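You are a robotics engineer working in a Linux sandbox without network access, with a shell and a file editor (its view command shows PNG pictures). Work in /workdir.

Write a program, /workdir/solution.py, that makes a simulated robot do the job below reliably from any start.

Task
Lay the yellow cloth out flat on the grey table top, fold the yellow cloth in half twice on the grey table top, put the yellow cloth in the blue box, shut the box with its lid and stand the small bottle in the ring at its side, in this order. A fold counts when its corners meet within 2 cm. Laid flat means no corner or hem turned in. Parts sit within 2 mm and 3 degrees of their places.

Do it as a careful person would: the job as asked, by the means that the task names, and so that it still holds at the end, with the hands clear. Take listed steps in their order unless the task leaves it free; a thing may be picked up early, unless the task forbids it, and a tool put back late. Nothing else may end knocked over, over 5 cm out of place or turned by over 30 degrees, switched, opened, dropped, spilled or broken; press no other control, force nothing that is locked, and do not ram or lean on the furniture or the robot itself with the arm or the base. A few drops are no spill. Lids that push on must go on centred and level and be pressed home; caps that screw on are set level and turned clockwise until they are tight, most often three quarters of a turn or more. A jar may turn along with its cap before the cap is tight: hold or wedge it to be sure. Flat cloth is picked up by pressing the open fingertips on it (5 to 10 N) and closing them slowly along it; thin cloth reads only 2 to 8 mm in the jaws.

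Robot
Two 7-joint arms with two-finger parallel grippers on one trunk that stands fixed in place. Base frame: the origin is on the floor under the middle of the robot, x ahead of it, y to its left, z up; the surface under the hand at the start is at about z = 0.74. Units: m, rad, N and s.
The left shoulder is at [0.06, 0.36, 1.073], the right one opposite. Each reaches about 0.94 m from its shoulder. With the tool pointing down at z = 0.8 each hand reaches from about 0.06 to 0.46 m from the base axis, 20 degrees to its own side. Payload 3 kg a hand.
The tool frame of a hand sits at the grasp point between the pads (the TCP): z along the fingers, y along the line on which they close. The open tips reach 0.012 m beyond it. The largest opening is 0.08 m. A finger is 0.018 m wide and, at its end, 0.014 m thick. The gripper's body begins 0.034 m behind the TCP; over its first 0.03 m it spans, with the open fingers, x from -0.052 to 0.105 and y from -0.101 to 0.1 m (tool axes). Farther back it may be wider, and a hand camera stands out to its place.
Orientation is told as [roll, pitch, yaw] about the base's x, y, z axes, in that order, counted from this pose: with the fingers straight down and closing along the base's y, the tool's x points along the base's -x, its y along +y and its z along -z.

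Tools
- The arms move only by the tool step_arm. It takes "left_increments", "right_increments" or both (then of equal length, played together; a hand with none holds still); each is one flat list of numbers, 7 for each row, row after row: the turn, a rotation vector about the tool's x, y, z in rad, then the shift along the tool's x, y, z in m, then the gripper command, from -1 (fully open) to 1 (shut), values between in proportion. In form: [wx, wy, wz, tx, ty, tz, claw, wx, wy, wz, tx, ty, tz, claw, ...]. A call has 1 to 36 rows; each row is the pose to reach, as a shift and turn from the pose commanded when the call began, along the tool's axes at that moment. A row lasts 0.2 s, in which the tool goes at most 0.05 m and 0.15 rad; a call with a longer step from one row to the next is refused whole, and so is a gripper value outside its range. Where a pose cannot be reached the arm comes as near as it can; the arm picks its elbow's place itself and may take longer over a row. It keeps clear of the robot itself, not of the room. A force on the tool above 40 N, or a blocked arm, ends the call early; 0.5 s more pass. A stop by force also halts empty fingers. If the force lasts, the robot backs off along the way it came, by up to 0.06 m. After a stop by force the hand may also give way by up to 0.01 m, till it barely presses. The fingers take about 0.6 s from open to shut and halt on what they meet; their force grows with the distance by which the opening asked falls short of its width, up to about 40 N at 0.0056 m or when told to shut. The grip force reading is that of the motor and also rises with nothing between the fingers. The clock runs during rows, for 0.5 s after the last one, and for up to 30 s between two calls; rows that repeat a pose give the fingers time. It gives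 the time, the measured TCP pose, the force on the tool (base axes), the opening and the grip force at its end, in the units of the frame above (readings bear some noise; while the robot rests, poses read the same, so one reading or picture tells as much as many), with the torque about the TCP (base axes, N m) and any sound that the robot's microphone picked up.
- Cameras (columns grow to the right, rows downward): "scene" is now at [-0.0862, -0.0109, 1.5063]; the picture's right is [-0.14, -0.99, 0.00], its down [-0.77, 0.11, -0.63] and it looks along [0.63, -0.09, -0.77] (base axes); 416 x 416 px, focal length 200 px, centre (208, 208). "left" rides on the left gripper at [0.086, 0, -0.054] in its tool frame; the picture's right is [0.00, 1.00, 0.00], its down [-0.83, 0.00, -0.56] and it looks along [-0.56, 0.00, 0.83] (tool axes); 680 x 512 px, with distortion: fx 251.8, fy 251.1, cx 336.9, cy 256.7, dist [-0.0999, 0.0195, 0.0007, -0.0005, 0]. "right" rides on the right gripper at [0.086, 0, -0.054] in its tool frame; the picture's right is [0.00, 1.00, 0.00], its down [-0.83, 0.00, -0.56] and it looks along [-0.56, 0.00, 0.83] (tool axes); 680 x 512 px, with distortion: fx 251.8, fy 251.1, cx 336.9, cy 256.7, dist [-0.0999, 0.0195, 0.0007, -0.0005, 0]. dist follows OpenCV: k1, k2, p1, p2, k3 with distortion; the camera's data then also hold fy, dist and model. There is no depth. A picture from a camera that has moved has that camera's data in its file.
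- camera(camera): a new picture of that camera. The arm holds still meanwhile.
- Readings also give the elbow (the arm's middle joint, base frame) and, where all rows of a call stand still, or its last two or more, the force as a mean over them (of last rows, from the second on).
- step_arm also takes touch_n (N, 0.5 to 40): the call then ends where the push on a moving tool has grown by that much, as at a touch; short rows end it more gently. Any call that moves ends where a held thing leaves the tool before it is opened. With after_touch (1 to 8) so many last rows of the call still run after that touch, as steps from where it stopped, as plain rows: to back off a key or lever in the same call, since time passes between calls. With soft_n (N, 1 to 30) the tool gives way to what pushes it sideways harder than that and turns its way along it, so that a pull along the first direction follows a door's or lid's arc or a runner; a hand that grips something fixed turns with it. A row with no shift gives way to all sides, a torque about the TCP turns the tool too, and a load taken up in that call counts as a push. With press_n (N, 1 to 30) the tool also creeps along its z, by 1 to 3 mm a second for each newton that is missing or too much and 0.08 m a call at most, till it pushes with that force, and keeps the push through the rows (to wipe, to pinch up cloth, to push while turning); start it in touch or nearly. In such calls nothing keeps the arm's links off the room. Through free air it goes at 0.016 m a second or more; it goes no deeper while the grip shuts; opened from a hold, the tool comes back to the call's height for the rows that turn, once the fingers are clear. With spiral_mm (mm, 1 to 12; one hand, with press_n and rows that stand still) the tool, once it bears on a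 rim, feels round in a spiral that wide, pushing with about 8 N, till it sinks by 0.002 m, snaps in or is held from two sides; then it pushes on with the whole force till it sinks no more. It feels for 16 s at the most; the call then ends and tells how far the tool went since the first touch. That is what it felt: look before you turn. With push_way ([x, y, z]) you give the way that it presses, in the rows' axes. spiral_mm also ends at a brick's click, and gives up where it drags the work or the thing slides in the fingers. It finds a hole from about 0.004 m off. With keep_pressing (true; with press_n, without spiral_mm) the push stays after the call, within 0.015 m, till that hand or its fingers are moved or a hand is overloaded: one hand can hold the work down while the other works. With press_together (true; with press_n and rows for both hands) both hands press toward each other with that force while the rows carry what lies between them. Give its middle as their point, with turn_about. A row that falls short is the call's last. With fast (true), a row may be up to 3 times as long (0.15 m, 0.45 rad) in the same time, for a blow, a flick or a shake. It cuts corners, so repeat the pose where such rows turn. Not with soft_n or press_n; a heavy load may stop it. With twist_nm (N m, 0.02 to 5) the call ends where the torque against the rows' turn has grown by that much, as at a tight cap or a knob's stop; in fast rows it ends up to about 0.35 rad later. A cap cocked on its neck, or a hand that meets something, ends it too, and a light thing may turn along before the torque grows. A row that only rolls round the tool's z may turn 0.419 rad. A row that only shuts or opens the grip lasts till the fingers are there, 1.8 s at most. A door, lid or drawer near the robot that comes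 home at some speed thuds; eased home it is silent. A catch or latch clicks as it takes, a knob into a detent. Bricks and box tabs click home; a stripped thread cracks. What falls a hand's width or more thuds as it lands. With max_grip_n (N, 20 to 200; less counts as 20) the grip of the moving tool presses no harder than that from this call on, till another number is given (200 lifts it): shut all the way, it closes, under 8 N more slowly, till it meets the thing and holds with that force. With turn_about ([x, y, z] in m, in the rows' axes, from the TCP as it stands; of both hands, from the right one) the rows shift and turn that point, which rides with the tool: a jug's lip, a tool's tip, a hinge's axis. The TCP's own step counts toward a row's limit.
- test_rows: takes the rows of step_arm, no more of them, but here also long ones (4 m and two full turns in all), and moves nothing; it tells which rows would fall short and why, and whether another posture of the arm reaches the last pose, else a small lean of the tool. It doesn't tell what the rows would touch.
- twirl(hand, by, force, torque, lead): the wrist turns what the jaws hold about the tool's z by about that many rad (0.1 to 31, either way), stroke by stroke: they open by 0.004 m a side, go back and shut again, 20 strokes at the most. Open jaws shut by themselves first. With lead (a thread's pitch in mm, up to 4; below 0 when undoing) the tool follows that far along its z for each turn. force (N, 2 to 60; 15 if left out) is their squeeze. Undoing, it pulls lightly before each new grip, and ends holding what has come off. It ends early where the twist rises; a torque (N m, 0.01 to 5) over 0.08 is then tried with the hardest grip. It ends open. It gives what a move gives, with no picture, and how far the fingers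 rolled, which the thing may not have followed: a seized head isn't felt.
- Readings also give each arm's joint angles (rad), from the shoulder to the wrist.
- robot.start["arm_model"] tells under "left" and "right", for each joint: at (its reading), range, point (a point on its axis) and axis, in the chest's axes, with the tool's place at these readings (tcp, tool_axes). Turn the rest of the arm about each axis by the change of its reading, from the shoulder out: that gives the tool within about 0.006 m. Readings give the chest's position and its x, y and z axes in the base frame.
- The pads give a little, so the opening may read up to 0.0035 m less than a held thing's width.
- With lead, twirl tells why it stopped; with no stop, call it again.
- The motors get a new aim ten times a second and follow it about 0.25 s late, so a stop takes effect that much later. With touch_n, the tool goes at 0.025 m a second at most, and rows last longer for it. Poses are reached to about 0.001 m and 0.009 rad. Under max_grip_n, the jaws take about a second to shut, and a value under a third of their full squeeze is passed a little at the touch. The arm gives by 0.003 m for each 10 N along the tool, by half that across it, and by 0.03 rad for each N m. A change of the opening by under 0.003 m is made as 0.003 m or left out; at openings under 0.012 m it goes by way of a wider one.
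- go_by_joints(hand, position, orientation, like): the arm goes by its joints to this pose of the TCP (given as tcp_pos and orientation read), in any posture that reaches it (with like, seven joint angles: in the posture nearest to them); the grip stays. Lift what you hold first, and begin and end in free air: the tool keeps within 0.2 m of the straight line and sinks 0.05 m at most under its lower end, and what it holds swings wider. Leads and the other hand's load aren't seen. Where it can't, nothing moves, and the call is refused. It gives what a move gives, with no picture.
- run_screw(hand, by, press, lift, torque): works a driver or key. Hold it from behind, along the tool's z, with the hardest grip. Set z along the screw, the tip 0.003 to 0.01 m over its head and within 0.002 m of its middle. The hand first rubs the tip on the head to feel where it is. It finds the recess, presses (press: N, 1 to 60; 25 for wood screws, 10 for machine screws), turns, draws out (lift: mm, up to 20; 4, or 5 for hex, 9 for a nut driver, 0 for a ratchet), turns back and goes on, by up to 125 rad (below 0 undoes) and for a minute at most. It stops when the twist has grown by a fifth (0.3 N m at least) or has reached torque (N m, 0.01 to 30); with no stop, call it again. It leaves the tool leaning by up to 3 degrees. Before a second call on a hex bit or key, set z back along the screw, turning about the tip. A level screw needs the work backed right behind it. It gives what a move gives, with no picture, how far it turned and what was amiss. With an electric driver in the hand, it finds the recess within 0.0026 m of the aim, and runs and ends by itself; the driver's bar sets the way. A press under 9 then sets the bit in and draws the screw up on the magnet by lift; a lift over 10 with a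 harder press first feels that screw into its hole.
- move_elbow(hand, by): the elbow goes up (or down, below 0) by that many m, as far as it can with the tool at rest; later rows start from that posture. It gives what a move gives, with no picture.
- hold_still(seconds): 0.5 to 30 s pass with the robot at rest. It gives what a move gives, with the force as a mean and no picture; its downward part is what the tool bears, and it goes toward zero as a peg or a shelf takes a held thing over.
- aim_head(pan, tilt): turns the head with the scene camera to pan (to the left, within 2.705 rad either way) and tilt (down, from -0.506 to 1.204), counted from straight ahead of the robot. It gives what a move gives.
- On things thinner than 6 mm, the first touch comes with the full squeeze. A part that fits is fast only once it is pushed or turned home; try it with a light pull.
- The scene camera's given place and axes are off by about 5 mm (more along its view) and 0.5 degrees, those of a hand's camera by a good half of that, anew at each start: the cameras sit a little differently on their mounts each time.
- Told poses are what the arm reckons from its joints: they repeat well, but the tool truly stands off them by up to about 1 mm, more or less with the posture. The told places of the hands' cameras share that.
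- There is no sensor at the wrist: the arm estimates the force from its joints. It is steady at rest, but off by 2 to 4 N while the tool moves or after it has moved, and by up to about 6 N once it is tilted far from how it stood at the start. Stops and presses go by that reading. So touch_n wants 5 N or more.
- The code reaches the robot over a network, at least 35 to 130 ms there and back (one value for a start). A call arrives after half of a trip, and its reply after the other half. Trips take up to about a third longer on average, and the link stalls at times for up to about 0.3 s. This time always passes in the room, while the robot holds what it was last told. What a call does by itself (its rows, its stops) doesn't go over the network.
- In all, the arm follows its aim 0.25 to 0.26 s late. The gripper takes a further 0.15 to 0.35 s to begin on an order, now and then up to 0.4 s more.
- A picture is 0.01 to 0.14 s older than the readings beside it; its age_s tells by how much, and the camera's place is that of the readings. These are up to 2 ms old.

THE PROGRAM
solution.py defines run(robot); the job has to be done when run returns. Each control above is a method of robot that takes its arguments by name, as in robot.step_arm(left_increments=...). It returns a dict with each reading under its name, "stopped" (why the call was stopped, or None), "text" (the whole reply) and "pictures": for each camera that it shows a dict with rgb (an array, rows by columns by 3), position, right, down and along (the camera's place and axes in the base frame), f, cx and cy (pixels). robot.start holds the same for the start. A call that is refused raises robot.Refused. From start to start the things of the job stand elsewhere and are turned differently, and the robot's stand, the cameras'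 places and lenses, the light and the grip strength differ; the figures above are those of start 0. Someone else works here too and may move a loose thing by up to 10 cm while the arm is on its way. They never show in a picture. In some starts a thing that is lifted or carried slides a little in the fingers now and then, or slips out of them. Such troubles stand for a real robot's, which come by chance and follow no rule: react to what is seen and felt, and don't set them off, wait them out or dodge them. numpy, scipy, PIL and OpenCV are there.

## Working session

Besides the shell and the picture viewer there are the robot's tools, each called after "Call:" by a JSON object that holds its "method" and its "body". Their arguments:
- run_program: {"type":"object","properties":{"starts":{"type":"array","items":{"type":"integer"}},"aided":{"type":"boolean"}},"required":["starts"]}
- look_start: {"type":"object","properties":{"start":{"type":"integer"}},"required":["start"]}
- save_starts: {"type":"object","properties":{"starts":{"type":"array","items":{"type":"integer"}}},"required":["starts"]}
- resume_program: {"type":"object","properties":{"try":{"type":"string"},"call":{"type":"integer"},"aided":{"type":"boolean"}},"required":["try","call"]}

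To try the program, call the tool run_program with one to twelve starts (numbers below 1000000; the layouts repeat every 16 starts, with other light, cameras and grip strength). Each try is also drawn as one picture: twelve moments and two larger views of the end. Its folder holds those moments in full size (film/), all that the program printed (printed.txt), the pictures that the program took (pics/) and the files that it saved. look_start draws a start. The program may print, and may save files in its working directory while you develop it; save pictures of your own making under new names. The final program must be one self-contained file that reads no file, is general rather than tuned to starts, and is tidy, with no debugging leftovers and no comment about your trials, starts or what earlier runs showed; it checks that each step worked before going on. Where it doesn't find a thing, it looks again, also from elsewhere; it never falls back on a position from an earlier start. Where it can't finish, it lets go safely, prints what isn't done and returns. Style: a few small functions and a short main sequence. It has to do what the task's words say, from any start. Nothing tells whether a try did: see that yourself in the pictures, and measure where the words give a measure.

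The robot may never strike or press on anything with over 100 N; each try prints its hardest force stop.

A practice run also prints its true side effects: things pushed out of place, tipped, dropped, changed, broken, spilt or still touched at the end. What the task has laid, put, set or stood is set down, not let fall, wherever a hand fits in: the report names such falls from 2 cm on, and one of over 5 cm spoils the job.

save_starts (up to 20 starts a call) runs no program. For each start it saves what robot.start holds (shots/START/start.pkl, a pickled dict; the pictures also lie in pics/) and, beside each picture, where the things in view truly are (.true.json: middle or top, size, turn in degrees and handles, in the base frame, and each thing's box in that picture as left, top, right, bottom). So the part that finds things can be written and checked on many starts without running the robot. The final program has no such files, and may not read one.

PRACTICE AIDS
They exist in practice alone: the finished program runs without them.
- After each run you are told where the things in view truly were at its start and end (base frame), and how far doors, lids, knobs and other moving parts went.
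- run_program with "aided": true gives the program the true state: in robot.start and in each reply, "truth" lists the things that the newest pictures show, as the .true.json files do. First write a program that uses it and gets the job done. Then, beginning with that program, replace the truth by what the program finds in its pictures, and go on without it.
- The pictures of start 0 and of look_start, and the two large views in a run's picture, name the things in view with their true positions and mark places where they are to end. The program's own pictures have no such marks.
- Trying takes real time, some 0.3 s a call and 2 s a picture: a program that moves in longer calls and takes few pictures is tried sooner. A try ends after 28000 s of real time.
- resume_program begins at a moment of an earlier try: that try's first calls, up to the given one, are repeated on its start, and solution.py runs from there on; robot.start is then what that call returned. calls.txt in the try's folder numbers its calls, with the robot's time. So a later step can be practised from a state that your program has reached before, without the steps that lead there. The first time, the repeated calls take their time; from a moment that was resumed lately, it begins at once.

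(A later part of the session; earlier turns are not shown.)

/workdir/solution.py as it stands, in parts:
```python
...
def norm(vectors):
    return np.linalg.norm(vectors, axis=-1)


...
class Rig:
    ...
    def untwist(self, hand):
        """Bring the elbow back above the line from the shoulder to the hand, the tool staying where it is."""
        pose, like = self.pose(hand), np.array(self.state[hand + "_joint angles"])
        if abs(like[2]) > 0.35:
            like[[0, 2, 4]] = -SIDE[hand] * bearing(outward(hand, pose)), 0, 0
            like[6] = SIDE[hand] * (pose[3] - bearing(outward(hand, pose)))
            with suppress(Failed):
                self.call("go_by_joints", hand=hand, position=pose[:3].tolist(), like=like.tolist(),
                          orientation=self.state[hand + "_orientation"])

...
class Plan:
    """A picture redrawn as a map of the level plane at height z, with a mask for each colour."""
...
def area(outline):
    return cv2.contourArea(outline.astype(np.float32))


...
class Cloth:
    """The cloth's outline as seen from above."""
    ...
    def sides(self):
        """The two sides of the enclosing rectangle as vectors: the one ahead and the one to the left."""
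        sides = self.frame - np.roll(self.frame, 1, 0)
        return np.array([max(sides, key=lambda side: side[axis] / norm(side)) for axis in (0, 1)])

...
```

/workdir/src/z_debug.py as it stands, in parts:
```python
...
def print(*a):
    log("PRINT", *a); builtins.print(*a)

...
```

Call:
{"method": "run_program", "body": {"starts": [109,110,111,112,113,114,115,116,117,118], "aided": false}}

```text
start 109: the program ran to its end; ended at 1750 s after 765 calls; force stops 0; side effects: none; picture: runs/118_start109/film.png
truly, at the start (base frame, m): yellow cloth middle [0.457, -0.388, 0.756], its own corners [[0.441, -0.403, 0.743], [0.465, -0.511, 0.744], [0.531, -0.479, 0.743], [0.537, -0.308, 0.743]], 41% lying open; grey table top top [0.597, -0.153, 0.74], turned 90.0 degrees; cloth box top [0.417, -0.704, 0.744], turned -89.0 degrees; blue box middle [0.417, -0.723, 0.762], turned -89.0 degrees; blue lid middle [0.752, -0.613, 0.757], turned 141.0 degrees; small bottle middle [0.625, -0.805, 0.787], turned 152.0 degrees; folded orange t-shirt middle [0.449, -0.115, 0.771], turned -89.0 degrees; folded orange t-shirt middle [0.452, -0.11, 0.75], turned -91.0 degrees; orange t-shirt middle [0.474, 0.284, 0.766], its own corners (two of the hem, then the upper outer ends) [[0.492, 0.277, 0.741], [0.458, 0.335, 0.741], [0.436, 0.371, 0.745], [0.54, 0.211, 0.741]], the middle of its top edge [0.474, 0.399, 0.741], 24% lying open
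truly, at the end (base frame, m): yellow cloth middle [0.42, -0.707, 0.756], its own corners [[0.482, -0.634, 0.758], [0.487, -0.646, 0.764], [0.486, -0.643, 0.747], [0.476, -0.636, 0.753]], 25% lying open; grey table top top [0.597, -0.153, 0.74], turned 90.0 degrees; cloth box top [0.417, -0.703, 0.744], turned -90.0 degrees; blue box middle [0.417, -0.721, 0.762], turned -90.0 degrees; blue lid middle [0.417, -0.702, 0.796], turned 90.0 degrees; small bottle middle [0.363, -0.813, 0.791], turned 147.0 degrees; orange t-shirt middle [0.474, 0.284, 0.766], its own corners (two of the hem, then the upper outer ends) [[0.492, 0.277, 0.741], [0.458, 0.335, 0.741], [0.436, 0.371, 0.745], [0.54, 0.211, 0.741]], the middle of its top edge [0.474, 0.399, 0.741], 24% lying open; folded orange t-shirt middle [0.441, -0.116, 0.771], turned -86.0 degrees; folded orange t-shirt middle [0.445, -0.11, 0.75], turned -89.0 degrees
box_cloth: what was held left the fingers
box_cloth: what was held left the fingers
box_cloth: what was held left the fingers
box_cloth: the pinch caught no cloth
All done.

start 110: the program ran to its end; ended at 378 s after 198 calls; force stops 0; side effects: none; picture: runs/118_start110/film.png
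truly, at the start (base frame, m): yellow cloth middle [0.523, -0.395, 0.755], its own corners [[0.494, -0.409, 0.743], [0.527, -0.517, 0.745], [0.635, -0.485, 0.743], [0.595, -0.308, 0.743]], 45% lying open; grey table top top [0.597, -0.153, 0.74], turned 90.0 degrees; cloth box top [0.42, -0.621, 0.744], turned -91.0 degrees; blue box middle [0.42, -0.639, 0.762], turned -91.0 degrees; blue lid middle [0.683, -0.687, 0.757], turned 95.0 degrees; small bottle middle [0.43, -0.821, 0.787], turned 77.0 degrees; folded orange t-shirt middle [0.449, -0.115, 0.771], turned -89.0 degrees; folded orange t-shirt middle [0.452, -0.11, 0.75], turned -91.0 degrees; orange t-shirt middle [0.474, 0.284, 0.766], its own corners (two of the hem, then the upper outer ends) [[0.492, 0.277, 0.741], [0.458, 0.335, 0.741], [0.436, 0.371, 0.745], [0.54, 0.211, 0.741]], the middle of its top edge [0.474, 0.399, 0.741], 24% lying open
truly, at the end (base frame, m): yellow cloth middle [0.424, -0.619, 0.756], its own corners [[0.497, -0.573, 0.765], [0.494, -0.555, 0.758], [0.491, -0.559, 0.753], [0.5, -0.567, 0.747]], 26% lying open; grey table top top [0.597, -0.153, 0.74], turned 90.0 degrees; cloth box top [0.42, -0.621, 0.744], turned -90.0 degrees; blue box middle [0.42, -0.64, 0.762], turned -90.0 degrees; blue lid middle [0.419, -0.622, 0.796], turned 89.0 degrees; small bottle middle [0.364, -0.733, 0.791], turned 77.0 degrees; orange t-shirt middle [0.474, 0.284, 0.766], its own corners (two of the hem, then the upper outer ends) [[0.492, 0.277, 0.741], [0.458, 0.335, 0.741], [0.436, 0.371, 0.745], [0.54, 0.211, 0.741]], the middle of its top edge [0.474, 0.399, 0.741], 24% lying open; folded orange t-shirt middle [0.449, -0.115, 0.771], turned -89.0 degrees; folded orange t-shirt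 middle [0.452, -0.11, 0.75], turned -91.0 degrees
All done.

start 111: the program ran to its end; ended at 1724 s after 759 calls; force stops 0; side effects: none; picture: runs/118_start111/film.png
truly, at the start (base frame, m): yellow cloth middle [0.52, -0.421, 0.755], its own corners [[0.496, -0.432, 0.742], [0.525, -0.547, 0.745], [0.624, -0.51, 0.752], [0.592, -0.338, 0.743]], 44% lying open; grey table top top [0.647, -0.153, 0.74], turned 90.0 degrees; cloth box top [0.427, -0.774, 0.744], turned -179.0 degrees; blue box middle [0.408, -0.775, 0.762], turned -179.0 degrees; blue lid middle [0.643, -0.573, 0.757], turned -90.0 degrees; small bottle middle [0.694, -0.749, 0.787], turned 85.0 degrees; folded orange t-shirt middle [0.499, -0.115, 0.771], turned -89.0 degrees; folded orange t-shirt middle [0.502, -0.11, 0.75], turned -91.0 degrees; filament spool middle [-0.17, -0.723, 0.881], turned -112.0 degrees; orange t-shirt middle [0.524, 0.284, 0.766], its own corners (two of the hem, then the upper outer ends) [[0.542, 0.277, 0.741], [0.508, 0.335, 0.741], [0.486, 0.371, 0.745], [0.59, 0.211, 0.741]], the middle of its top edge [0.524, 0.399, 0.741], 24% lying open
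truly, at the end (base frame, m): yellow cloth middle [0.429, -0.769, 0.757], its own corners [[0.494, -0.703, 0.747], [0.498, -0.711, 0.766], [0.492, -0.697, 0.759], [0.489, -0.7, 0.754]], 27% lying open; grey table top top [0.647, -0.153, 0.74], turned 90.0 degrees; cloth box top [0.427, -0.774, 0.744], turned -179.0 degrees; blue box middle [0.408, -0.775, 0.762], turned -179.0 degrees; blue lid middle [0.426, -0.775, 0.796], turned -89.0 degrees; small bottle middle [0.316, -0.721, 0.791], turned 85.0 degrees; orange t-shirt middle [0.524, 0.284, 0.766], its own corners (two of the hem, then the upper outer ends) [[0.542, 0.277, 0.741], [0.508, 0.335, 0.741], [0.486, 0.371, 0.745], [0.59, 0.211, 0.741]], the middle of its top edge [0.524, 0.399, 0.741], 24% lying open; folded orange t-shirt middle [0.495, -0.113, 0.771], turned -90.0 degrees; folded orange t-shirt middle [0.499, -0.11, 0.75], turned -92.0 degrees
box_cloth: the pinch caught no cloth
box_cloth: what was held left the fingers
box_cloth: what was held left the fingers
box_cloth: what was held left the fingers
All done.

start 112: the program ran to its end; ended at 394 s after 211 calls; force stops 0; side effects: none; picture: runs/118_start112/film.png
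truly, at the start (base frame, m): yellow cloth middle [0.488, -0.413, 0.758], its own corners [[0.465, -0.422, 0.743], [0.411, -0.499, 0.762], [0.557, -0.521, 0.744], [0.579, -0.337, 0.743]], 39% lying open; grey table top top [0.597, -0.203, 0.74], turned 90.0 degrees; cloth box top [0.375, -0.664, 0.744], turned -115.0 degrees; blue box middle [0.367, -0.68, 0.762], turned -115.0 degrees; blue lid middle [0.745, -0.683, 0.757], turned -16.0 degrees; small bottle middle [0.562, -0.783, 0.787], turned 96.0 degrees; folded orange t-shirt middle [0.449, -0.165, 0.771], turned -89.0 degrees; folded orange t-shirt middle [0.452, -0.16, 0.75], turned -91.0 degrees; orange t-shirt middle [0.474, 0.234, 0.766], its own corners (two of the hem, then the upper outer ends) [[0.492, 0.227, 0.741], [0.458, 0.285, 0.741], [0.436, 0.321, 0.745], [0.54, 0.161, 0.741]], the middle of its top edge [0.474, 0.349, 0.741], 24% lying open
truly, at the end (base frame, m): yellow cloth middle [0.378, -0.659, 0.756], its own corners [[0.464, -0.638, 0.767], [0.467, -0.623, 0.76], [0.466, -0.625, 0.755], [0.463, -0.628, 0.747]], 27% lying open; grey table top top [0.597, -0.203, 0.74], turned 90.0 degrees; cloth box top [0.375, -0.664, 0.744], turned -115.0 degrees; blue box middle [0.368, -0.681, 0.762], turned -115.0 degrees; blue lid middle [0.375, -0.665, 0.796], turned -25.0 degrees; orange t-shirt middle [0.474, 0.234, 0.766], its own corners (two of the hem, then the upper outer ends) [[0.492, 0.227, 0.741], [0.458, 0.285, 0.741], [0.436, 0.321, 0.745], [0.54, 0.161, 0.741]], the middle of its top edge [0.474, 0.349, 0.741], 24% lying open; folded orange t-shirt middle [0.449, -0.165, 0.771], turned -89.0 degrees; folded orange t-shirt middle [0.452, -0.16, 0.75], turned -91.0 degrees
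All done.

start 113: the program ran to its end; ended at 501 s after 247 calls; force stops 0; side effects: none; picture: runs/118_start113/film.png
truly, at the start (base frame, m): yellow cloth middle [0.488, -0.363, 0.758], its own corners [[0.465, -0.372, 0.743], [0.411, -0.449, 0.762], [0.557, -0.471, 0.744], [0.579, -0.287, 0.743]], 39% lying open; grey table top top [0.597, -0.153, 0.74], turned 90.0 degrees; cloth box top [0.382, -0.667, 0.744], turned -94.0 degrees; blue box middle [0.381, -0.685, 0.762], turned -94.0 degrees; blue lid middle [0.738, -0.51, 0.757], turned 63.0 degrees; small bottle middle [0.55, -0.825, 0.787], turned -90.0 degrees; folded orange t-shirt middle [0.449, -0.115, 0.771], turned -89.0 degrees; folded orange t-shirt middle [0.452, -0.11, 0.75], turned -91.0 degrees
truly, at the end (base frame, m): yellow cloth middle [0.386, -0.663, 0.757], its own corners [[0.457, -0.598, 0.758], [0.452, -0.606, 0.766], [0.456, -0.603, 0.747], [0.454, -0.598, 0.752]], 25% lying open; grey table top top [0.597, -0.153, 0.74], turned 90.0 degrees; cloth box top [0.382, -0.667, 0.744], turned -94.0 degrees; blue box middle [0.381, -0.686, 0.762], turned -94.0 degrees; blue lid middle [0.383, -0.667, 0.796], turned -4.0 degrees; small bottle middle [0.319, -0.774, 0.791], turned -90.0 degrees; orange t-shirt middle [0.474, 0.284, 0.766], its own corners (two of the hem, then the upper outer ends) [[0.492, 0.277, 0.741], [0.458, 0.335, 0.741], [0.436, 0.371, 0.745], [0.54, 0.211, 0.741]], the middle of its top edge [0.474, 0.399, 0.741], 24% lying open; folded orange t-shirt middle [0.449, -0.115, 0.771], turned -89.0 degrees; folded orange t-shirt middle [0.452, -0.11, 0.75], turned -91.0 degrees
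box_cloth: the pinch caught no cloth
All done.

start 114: the program ran to its end; ended at 925 s after 433 calls; force stops 0; side effects: none; picture: runs/118_start114/film.png
truly, at the start (base frame, m): yellow cloth middle [0.575, -0.395, 0.758], its own corners [[0.554, -0.398, 0.743], [0.521, -0.511, 0.746], [0.656, -0.467, 0.744], [0.679, -0.354, 0.743]], 37% lying open; grey table top top [0.647, -0.153, 0.74], turned 90.0 degrees; cloth box top [0.423, -0.613, 0.744], turned -88.0 degrees; blue box middle [0.423, -0.631, 0.762], turned -88.0 degrees; blue lid middle [0.817, -0.675, 0.757], turned 21.0 degrees; small bottle middle [0.567, -0.757, 0.787], turned 131.0 degrees; folded orange t-shirt middle [0.499, -0.115, 0.771], turned -89.0 degrees; folded orange t-shirt middle [0.502, -0.11, 0.75], turned -91.0 degrees; orange t-shirt middle [0.524, 0.284, 0.766], its own corners (two of the hem, then the upper outer ends) [[0.542, 0.277, 0.741], [0.508, 0.335, 0.741], [0.486, 0.371, 0.745], [0.59, 0.211, 0.741]], the middle of its top edge [0.524, 0.399, 0.741], 24% lying open
truly, at the end (base frame, m): yellow cloth middle [0.426, -0.61, 0.756], its own corners [[0.486, -0.541, 0.753], [0.489, -0.541, 0.747], [0.49, -0.552, 0.766], [0.489, -0.538, 0.76]], 26% lying open; grey table top top [0.647, -0.153, 0.74], turned 90.0 degrees; cloth box top [0.423, -0.613, 0.744], turned -88.0 degrees; blue box middle [0.423, -0.631, 0.762], turned -88.0 degrees; blue lid middle [0.423, -0.612, 0.796], turned -178.0 degrees; small bottle middle [0.372, -0.725, 0.791], turned 131.0 degrees; orange t-shirt middle [0.524, 0.284, 0.766], its own corners (two of the hem, then the upper outer ends) [[0.542, 0.277, 0.741], [0.508, 0.335, 0.741], [0.486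, 0.371, 0.745], [0.59, 0.211, 0.741]], the middle of its top edge [0.524, 0.399, 0.741], 24% lying open; folded orange t-shirt middle [0.499, -0.115, 0.771], turned -89.0 degrees; folded orange t-shirt middle [0.502, -0.11, 0.75], turned -91.0 degrees
All done.

start 115: the program ran to its end; ended at 676 s after 345 calls; force stops 0; side effects: none; picture: runs/118_start115/film.png
truly, at the start (base frame, m): yellow cloth middle [0.538, -0.363, 0.758], its own corners [[0.515, -0.372, 0.743], [0.461, -0.449, 0.762], [0.607, -0.471, 0.744], [0.629, -0.287, 0.743]], 39% lying open; grey table top top [0.647, -0.153, 0.74], turned 90.0 degrees; cloth box top [0.438, -0.69, 0.744], turned 82.0 degrees; blue box middle [0.44, -0.671, 0.762], turned 82.0 degrees; blue lid middle [0.754, -0.641, 0.757], turned -69.0 degrees; small bottle middle [0.646, -0.792, 0.787], turned -4.0 degrees; folded orange t-shirt middle [0.499, -0.115, 0.771], turned -89.0 degrees; folded orange t-shirt middle [0.502, -0.11, 0.75], turned -91.0 degrees; orange t-shirt middle [0.524, 0.284, 0.766], its own corners (two of the hem, then the upper outer ends) [[0.542, 0.277, 0.741], [0.508, 0.335, 0.741], [0.486, 0.371, 0.745], [0.59, 0.211, 0.741]], the middle of its top edge [0.524, 0.399, 0.741], 24% lying open
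truly, at the end (base frame, m): yellow cloth middle [0.441, -0.68, 0.759], its own corners [[0.513, -0.623, 0.747], [0.508, -0.629, 0.77], [0.513, -0.618, 0.759], [0.51, -0.618, 0.754]], 24% lying open; grey table top top [0.647, -0.153, 0.74], turned 90.0 degrees; cloth box top [0.438, -0.69, 0.744], turned 82.0 degrees; blue box middle [0.441, -0.672, 0.762], turned 82.0 degrees; blue lid middle [0.438, -0.69, 0.796], turned -98.0 degrees; small bottle middle [0.509, -0.588, 0.791], turned -5.0 degrees; orange t-shirt middle [0.524, 0.284, 0.766], its own corners (two of the hem, then the upper outer ends) [[0.542, 0.277, 0.741], [0.508, 0.335, 0.741], [0.486, 0.371, 0.745], [0.59, 0.211, 0.741]], the middle of its top edge [0.524, 0.399, 0.741], 24% lying open; folded orange t-shirt middle [0.499, -0.115, 0.771], turned -89.0 degrees; folded orange t-shirt middle [0.502, -0.11, 0.75], turned -91.0 degrees
box_cloth: what was held left the fingers
box_cloth: the pinch caught no cloth
box_cloth: the pinch caught no cloth
box_cloth: the pinch caught no cloth
All done.

start 116: the program ran to its end; ended at 3374 s after 1439 calls; force stops 0; side effects: none; picture: runs/118_start116/film.png
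truly, at the start (base frame, m): yellow cloth middle [0.488, -0.363, 0.758], its own corners [[0.465, -0.372, 0.743], [0.411, -0.449, 0.762], [0.557, -0.471, 0.744], [0.579, -0.287, 0.743]], 39% lying open; grey table top top [0.597, -0.153, 0.74], turned 90.0 degrees; cloth box top [0.375, -0.588, 0.744], turned -82.0 degrees; blue box middle [0.377, -0.606, 0.762], turned -82.0 degrees; blue lid middle [0.612, -0.602, 0.757], turned 88.0 degrees; small bottle middle [0.464, -0.783, 0.787], turned -41.0 degrees; folded orange t-shirt middle [0.449, -0.115, 0.771], turned -89.0 degrees; folded orange t-shirt middle [0.452, -0.11, 0.75], turned -91.0 degrees
truly, at the end (base frame, m): yellow cloth middle [0.372, -0.577, 0.759], its own corners [[0.435, -0.512, 0.749], [0.419, -0.512, 0.767], [0.427, -0.5, 0.758], [0.425, -0.501, 0.752]], 25% lying open; grey table top top [0.597, -0.153, 0.74], turned 90.0 degrees; cloth box top [0.375, -0.588, 0.744], turned -81.0 degrees; blue box middle [0.378, -0.606, 0.762], turned -81.0 degrees; blue lid middle [0.375, -0.588, 0.796], turned 99.0 degrees; small bottle middle [0.338, -0.706, 0.791], turned -41.0 degrees; orange t-shirt middle [0.474, 0.284, 0.766], its own corners (two of the hem, then the upper outer ends) [[0.492, 0.277, 0.741], [0.458, 0.335, 0.741], [0.436, 0.371, 0.745], [0.54, 0.211, 0.741]], the middle of its top edge [0.474, 0.399, 0.741], 24% lying open; folded orange t-shirt middle [0.449, -0.115, 0.771], turned -89.0 degrees; folded orange t-shirt middle [0.452, -0.11, 0.75], turned -91.0 degrees
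box_cloth: the pinch caught no cloth
box_cloth: the pinch caught no cloth
box_cloth: the pinch caught no cloth
box_cloth: what was held left the fingers
box_cloth: the pinch caught no cloth
box_cloth: the pinch caught no cloth
box_cloth: the pinch caught no cloth
box_cloth: what was held left the fingers
box_cloth: the pinch caught no cloth
box_cloth: the pinch caught no cloth
box_cloth: the pinch caught no cloth
box_cloth: what was held left the fingers
box_cloth: the pinch caught no cloth
box_cloth: what was held left the fingers
box_cloth: the pinch caught no cloth
box_cloth: what was held left the fingers
All done.

start 117: the program ran to its end; ended at 1345 s after 610 calls; force stops 0; side effects: none; picture: runs/118_start117/film.png
truly, at the start (base frame, m): yellow cloth middle [0.549, -0.379, 0.756], its own corners [[0.525, -0.385, 0.742], [0.553, -0.503, 0.746], [0.616, -0.476, 0.744], [0.629, -0.308, 0.743]], 40% lying open; grey table top top [0.647, -0.153, 0.74], turned 90.0 degrees; cloth box top [0.404, -0.668, 0.744], turned -94.0 degrees; blue box middle [0.403, -0.686, 0.762], turned -94.0 degrees; blue lid middle [0.726, -0.623, 0.757], turned 92.0 degrees; small bottle middle [0.581, -0.8, 0.787], turned 46.0 degrees; folded orange t-shirt middle [0.499, -0.115, 0.771], turned -89.0 degrees; folded orange t-shirt middle [0.502, -0.11, 0.75], turned -91.0 degrees; orange t-shirt middle [0.524, 0.284, 0.766], its own corners (two of the hem, then the upper outer ends) [[0.542, 0.277, 0.741], [0.508, 0.335, 0.741], [0.486, 0.371, 0.745], [0.59, 0.211, 0.741]], the middle of its top edge [0.524, 0.399, 0.741], 24% lying open
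truly, at the end (base frame, m): yellow cloth middle [0.401, -0.67, 0.756], its own corners [[0.472, -0.604, 0.757], [0.467, -0.612, 0.764], [0.473, -0.612, 0.747], [0.46, -0.599, 0.752]], 26% lying open; grey table top top [0.647, -0.153, 0.74], turned 90.0 degrees; cloth box top [0.404, -0.668, 0.744], turned -94.0 degrees; blue box middle [0.403, -0.687, 0.762], turned -94.0 degrees; blue lid middle [0.403, -0.668, 0.796], turned 86.0 degrees; small bottle middle [0.342, -0.776, 0.791], turned 46.0 degrees; orange t-shirt middle [0.524, 0.284, 0.766], its own corners (two of the hem, then the upper outer ends) [[0.542, 0.277, 0.741], [0.508, 0.335, 0.741], [0.486, 0.371, 0.745], [0.59, 0.211, 0.741]], the middle of its top edge [0.524, 0.399, 0.741], 24% lying open; folded orange t-shirt middle [0.499, -0.115, 0.771], turned -89.0 degrees; folded orange t-shirt middle [0.502, -0.11, 0.75], turned -91.0 degrees
box_cloth: what was held left the fingers
box_cloth: what was held left the fingers
box_cloth: what was held left the fingers
box_cloth: the pinch caught no cloth
box_cloth: what was held left the fingers
All done.

start 118: the program ran to its end; ended at 1463 s after 653 calls; force stops 0; side effects: none; picture: runs/118_start118/film.png
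truly, at the start (base frame, m): yellow cloth middle [0.561, -0.359, 0.755], its own corners [[0.536, -0.366, 0.742], [0.566, -0.482, 0.744], [0.647, -0.455, 0.743], [0.639, -0.285, 0.743]], 43% lying open; grey table top top [0.647, -0.153, 0.74], turned 90.0 degrees; cloth box top [0.421, -0.675, 0.744], turned -91.0 degrees; blue box middle [0.42, -0.693, 0.762], turned -91.0 degrees; blue lid middle [0.723, -0.606, 0.757], turned 79.0 degrees; small bottle middle [0.581, -0.799, 0.787], turned -104.0 degrees; folded orange t-shirt middle [0.499, -0.115, 0.771], turned -89.0 degrees; folded orange t-shirt middle [0.502, -0.11, 0.75], turned -91.0 degrees; filament spool middle [-0.17, -0.723, 0.881], turned -112.0 degrees; orange t-shirt middle [0.524, 0.284, 0.766], its own corners (two of the hem, then the upper outer ends) [[0.542, 0.277, 0.741], [0.508, 0.335, 0.741], [0.486, 0.371, 0.745], [0.59, 0.211, 0.741]], the middle of its top edge [0.524, 0.399, 0.741], 24% lying open
truly, at the end (base frame, m): yellow cloth middle [0.421, -0.671, 0.756], its own corners [[0.489, -0.609, 0.747], [0.474, -0.597, 0.75], [0.483, -0.595, 0.759], [0.48, -0.607, 0.768]], 27% lying open; grey table top top [0.647, -0.153, 0.74], turned 90.0 degrees; cloth box top [0.421, -0.675, 0.744], turned -91.0 degrees; blue box middle [0.42, -0.693, 0.762], turned -91.0 degrees; blue lid middle [0.42, -0.675, 0.796], turned 89.0 degrees; small bottle middle [0.365, -0.785, 0.791], turned -102.0 degrees; orange t-shirt middle [0.524, 0.284, 0.766], its own corners (two of the hem, then the upper outer ends) [[0.542, 0.277, 0.741], [0.508, 0.335, 0.741], [0.486, 0.371, 0.745], [0.59, 0.211, 0.741]], the middle of its top edge [0.524, 0.399, 0.741], 24% lying open; folded orange t-shirt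 middle [0.499, -0.115, 0.771], turned -89.0 degrees; folded orange t-shirt middle [0.502, -0.11, 0.75], turned -91.0 degrees
box_cloth: what was held left the fingers
box_cloth: the pinch caught no cloth
box_cloth: what was held left the fingers
box_cloth: what was held left the fingers
All done.
```

```bash
cd /workdir; md5sum solution.py; ls runs/118_start112 runs/118_start112/film; ls runs/118_start112/pics | tail -6; for s in 109 112 116; do echo == $s; cat runs/118_start$s/printed.txt | tail -4; done; tail -3 runs/118_start112/calls.txt
```

```text
0b9912e34d1a02e9d173b463f2630947  solution.py
runs/118_start112:
calls.txt
film
film.png
pics
printed.txt
solution.py

runs/118_start112/film:
00_0s.png
01_23s.png
02_41s.png
03_75s.png
04_94s.png
05_115s.png
06_142s.png
07_185s.png
08_222s.png
09_277s.png
10_327s.png
11_394s.png
243_right.json
243_right.png
245_right.json
245_right.png
247_right.json
247_right.png
== 109
box_cloth: what was held left the fingers
box_cloth: what was held left the fingers
box_cloth: the pinch caught no cloth
All done.
== 112
All done.
== 116
box_cloth: what was held left the fingers
box_cloth: the pinch caught no cloth
box_cloth: what was held left the fingers
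All done.
209 390.6 s step_arm
210 390.7 s camera
211 393.6 s step_arm
```

View /workdir/runs/118_start112/film.png

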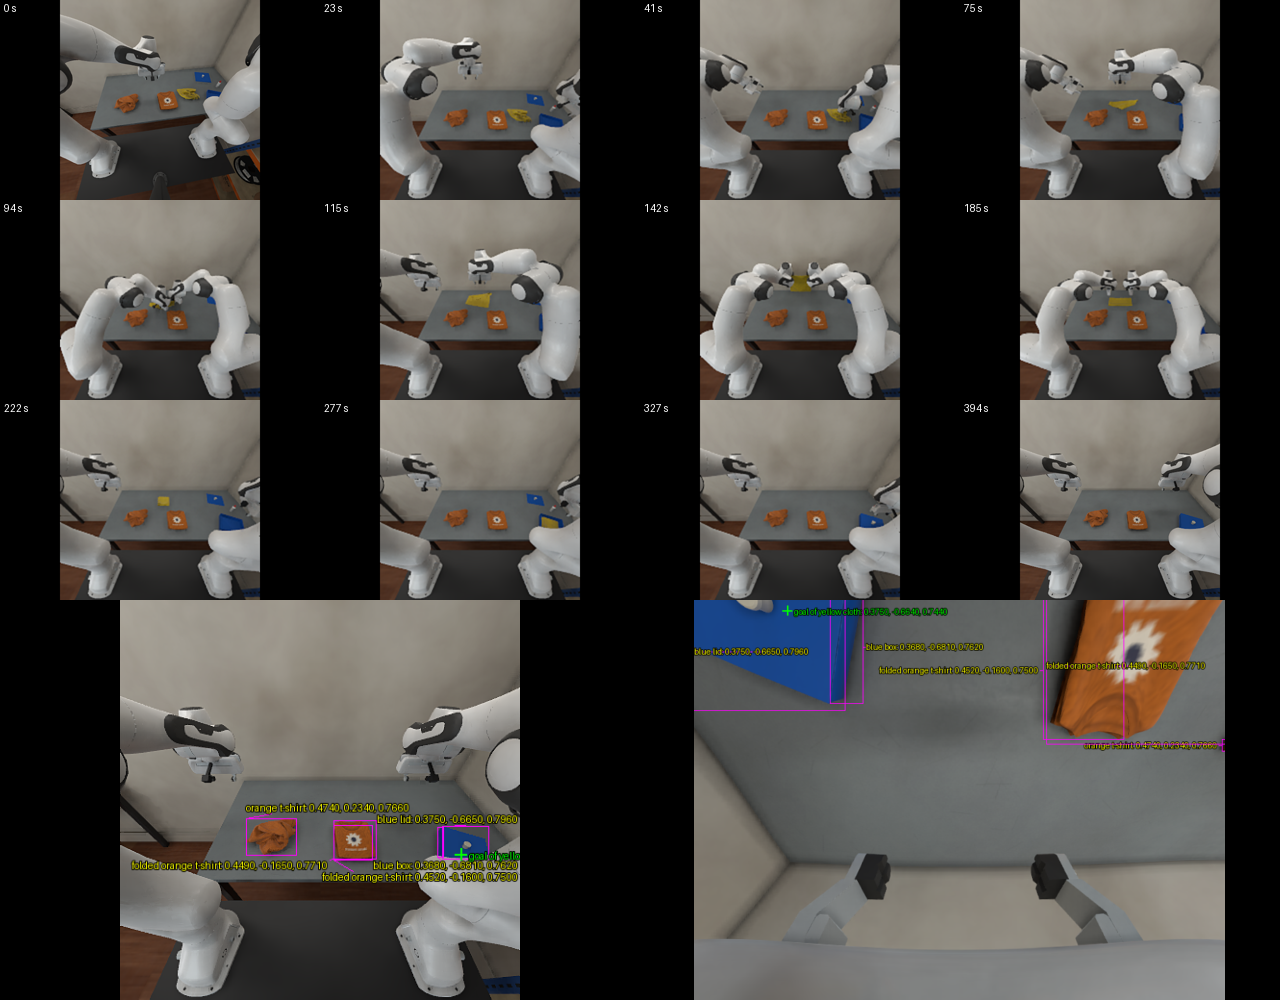

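```bash
cd /workdir; cat runs/118_start112/pics/247_right.json | tr -d ' \n' | cut -c1-500; echo; cat > /tmp/chk.py <<'E'
import sys,json,glob; sys.path.insert(0,'/workdir')
from solution import *
from PIL import Image
def load(f):
    j=json.load(open(f[:-4]+'.json')); j.update({k:np.array(j[k],float) for k in ("position","right","down","along")}); j['rgb']=np.array(Image.open(f).convert('RGB')); return j
def tile(pic,z,c,half,txt):
    p=Plan(pic,z,c,half,2*half/250); im=np.ascontiguousarray(p.rgb.transpose(1,0,2)[::-1,::-1]); im=cv2.resize(im,(250,250))
    im=cv2.convertScaleAbs(im,alpha=min(2,110/max(1,np.median(im)))); cv2.putText(im,txt,(2,12),0,.4,(0,255,0)); return im
rows=[]
for r in sys.argv[2:]:
    F=sorted(glob.glob(r+'/pics/*_right.png')+glob.glob(r+'/pics/*_left.png'),key=lambda f:int(f.split('/')[-1].split('_')[0]))
    V=[]
    for f in F[::-1]:
        j=json.load(open(f[:-4]+'.json'))
        if abs(j['position'][2]-1.104)<.008 and abs(j['along'][2]+.83)<.02 and abs(j['right'][1]-1)<.01:
            pic=load(f)
            try: c=Cloth(Plan(pic,.75,pic['position'][:2]+[.146,0],.34,.001))
            except Failed: continue
            V.append((pic,c,f))
            if area(c.outline)>.07: break
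    strip=next(v for v in V if area(v[1].outline)>.03)
    pick=[V[-1],strip,V[1],V[0]]
    row=[tile(p,z,c.centre,h,r[-8:]+' '+f.split('/')[-1][:-4]) for (p,c,f),z,h in zip(pick,(.744,.75,.758,.758),(.17,.17,.12,.12))]
    c=Cloth(Plan(V[-1][0],.744,V[-1][1].centre,.3,.001)); print(r,len(V),norm(c.sides()).round(3),round(area(c.outline)/norm(c.sides()).prod(),3))
    last=load(F[-2]); row.append(tile(last,.788,V[0][1].centre,.19,'end'))
    rows.append(np.hstack(row))
Image.fromarray(np.vstack(rows)).save(sys.argv[1])
E
cd /tmp; python chk.py /tmp/a.png /workdir/runs/118_start{109,110,111,112,113}; python chk.py /tmp/b.png /workdir/runs/118_start{114,115,116,117,118}
```

```text
{"position":[0.3588,-0.5822,1.0316],"right":[0.9794,0.2021,0.0017],"down":[0.1654,-0.8065,0.5675],"along":[0.1161,-0.5555,-0.8233],"f":251.8,"cx":336.9,"cy":256.7,"fy":251.1,"dist":[-0.0999,0.0195,0.0007,-0.0005,0],"model":"radial","age_s":0.049}

/workdir/runs/118_start109 4 [0.281 0.281] 0.978
/workdir/runs/118_start110 4 [0.282 0.278] 0.968
/workdir/runs/118_start111 4 [0.276 0.274] 0.978
/workdir/runs/118_start112 4 [0.281 0.275] 0.971
/workdir/runs/118_start113 4 [0.283 0.28 ] 0.978
/workdir/runs/118_start114 4 [0.279 0.281] 0.977
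/workdir/runs/118_start115 4 [0.274 0.279] 0.977
/workdir/runs/118_start116 4 [0.285 0.283] 0.97
/workdir/runs/118_start117 4 [0.278 0.28 ] 0.973
/workdir/runs/118_start118 4 [0.279 0.278] 0.972
```

View /tmp/a.png

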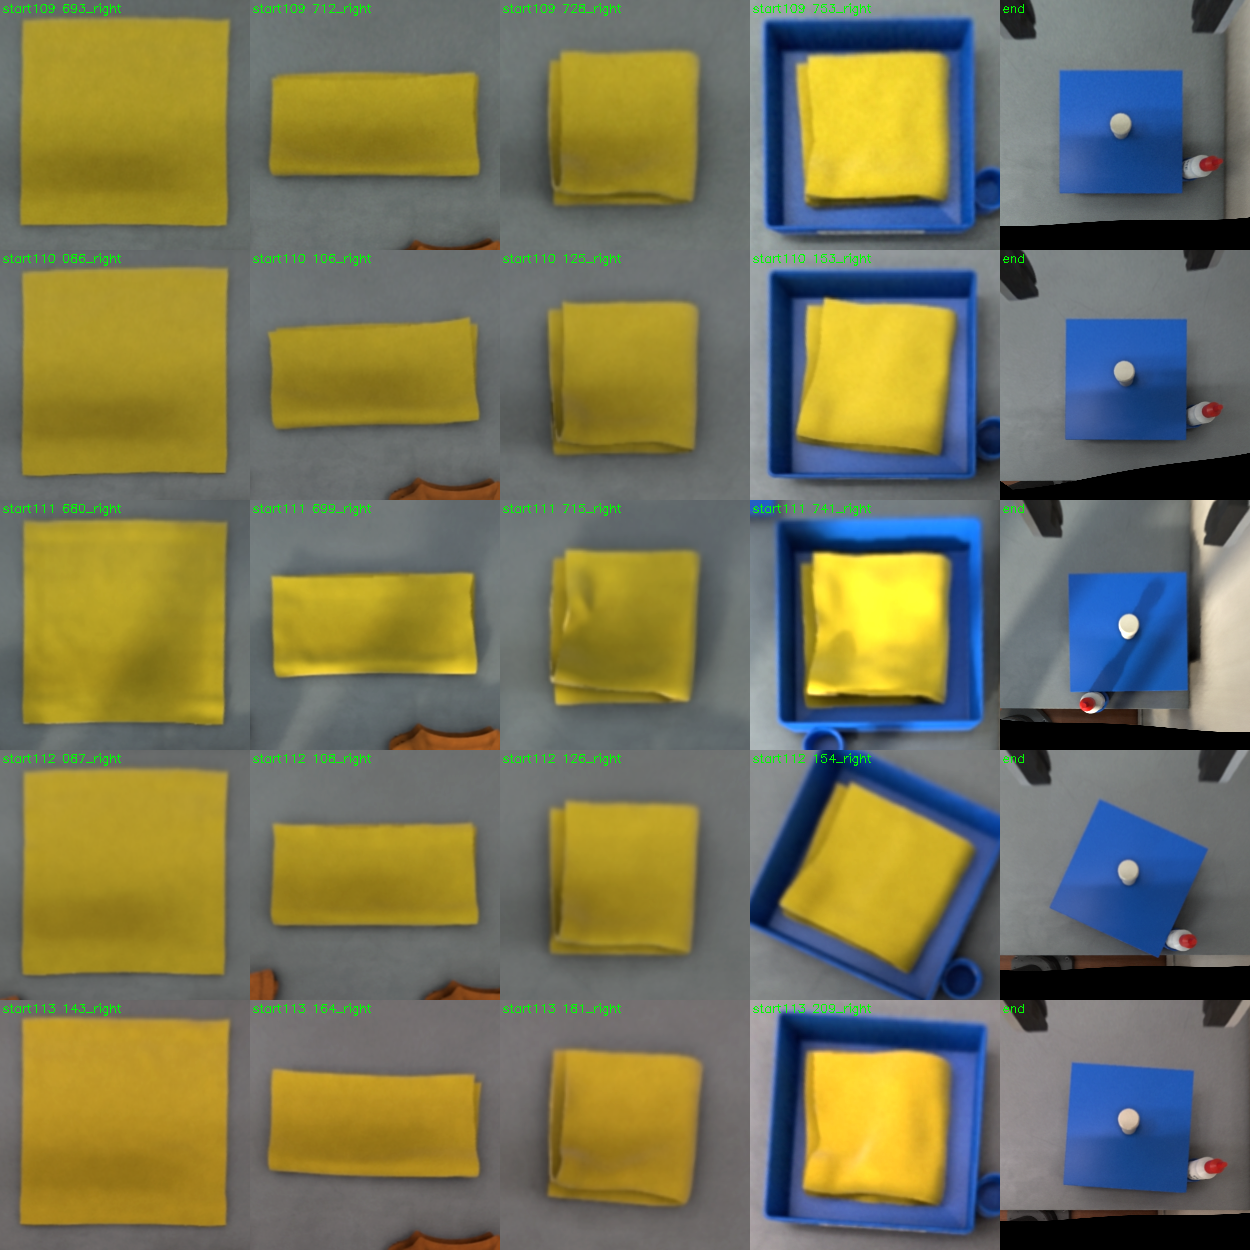

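View /tmp/b.png

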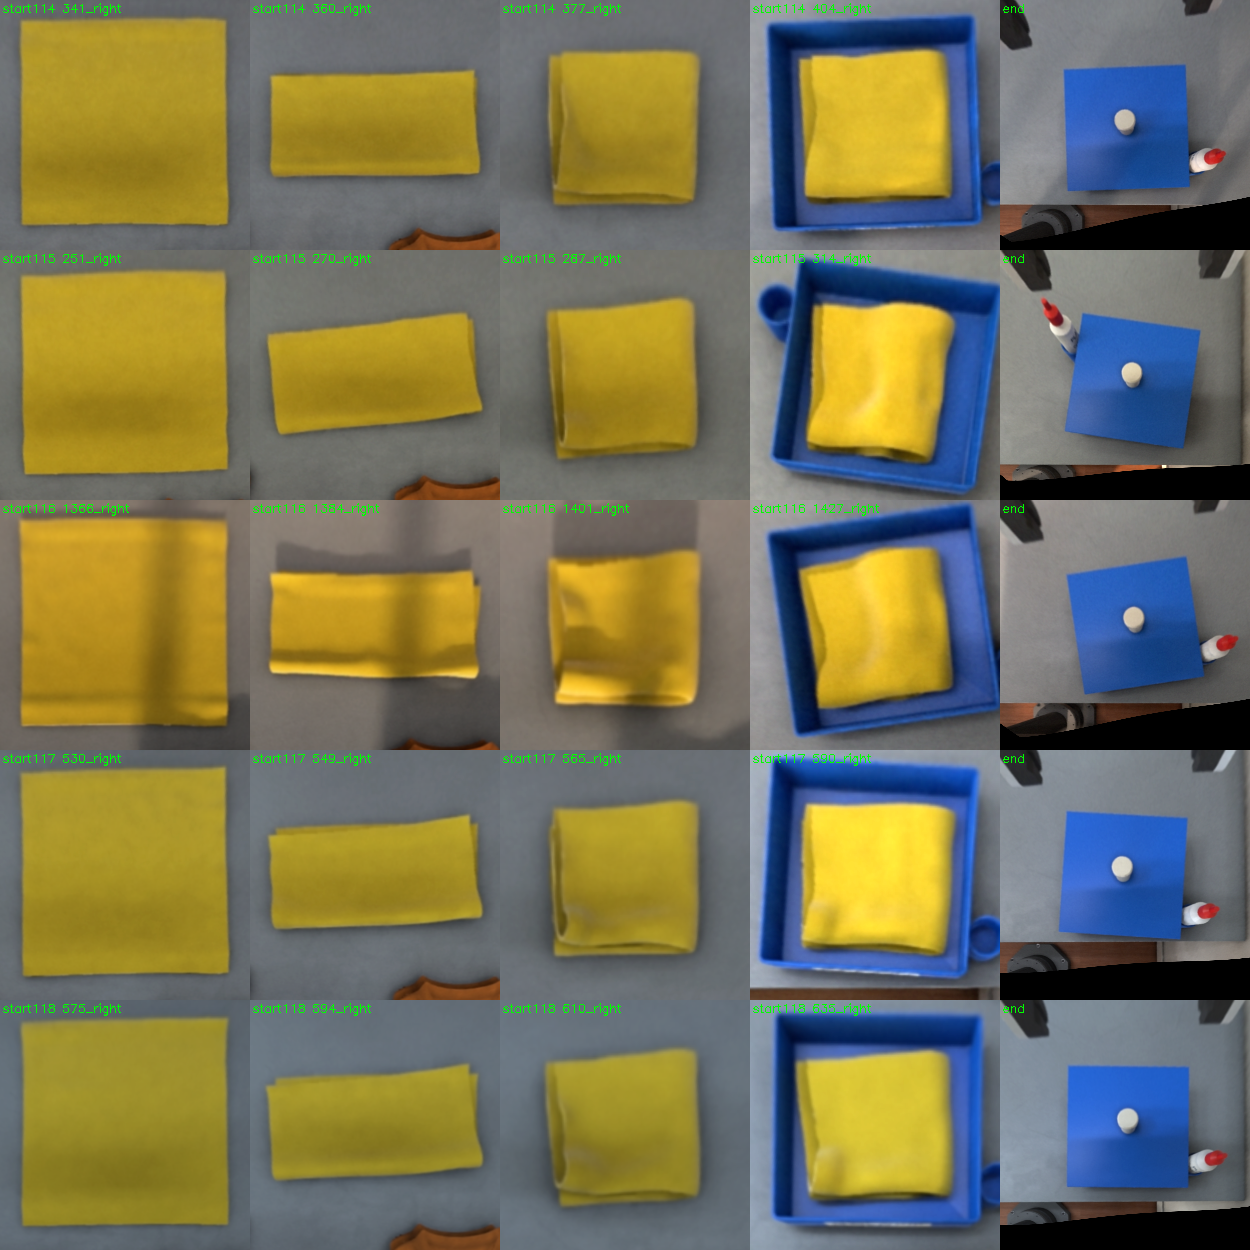

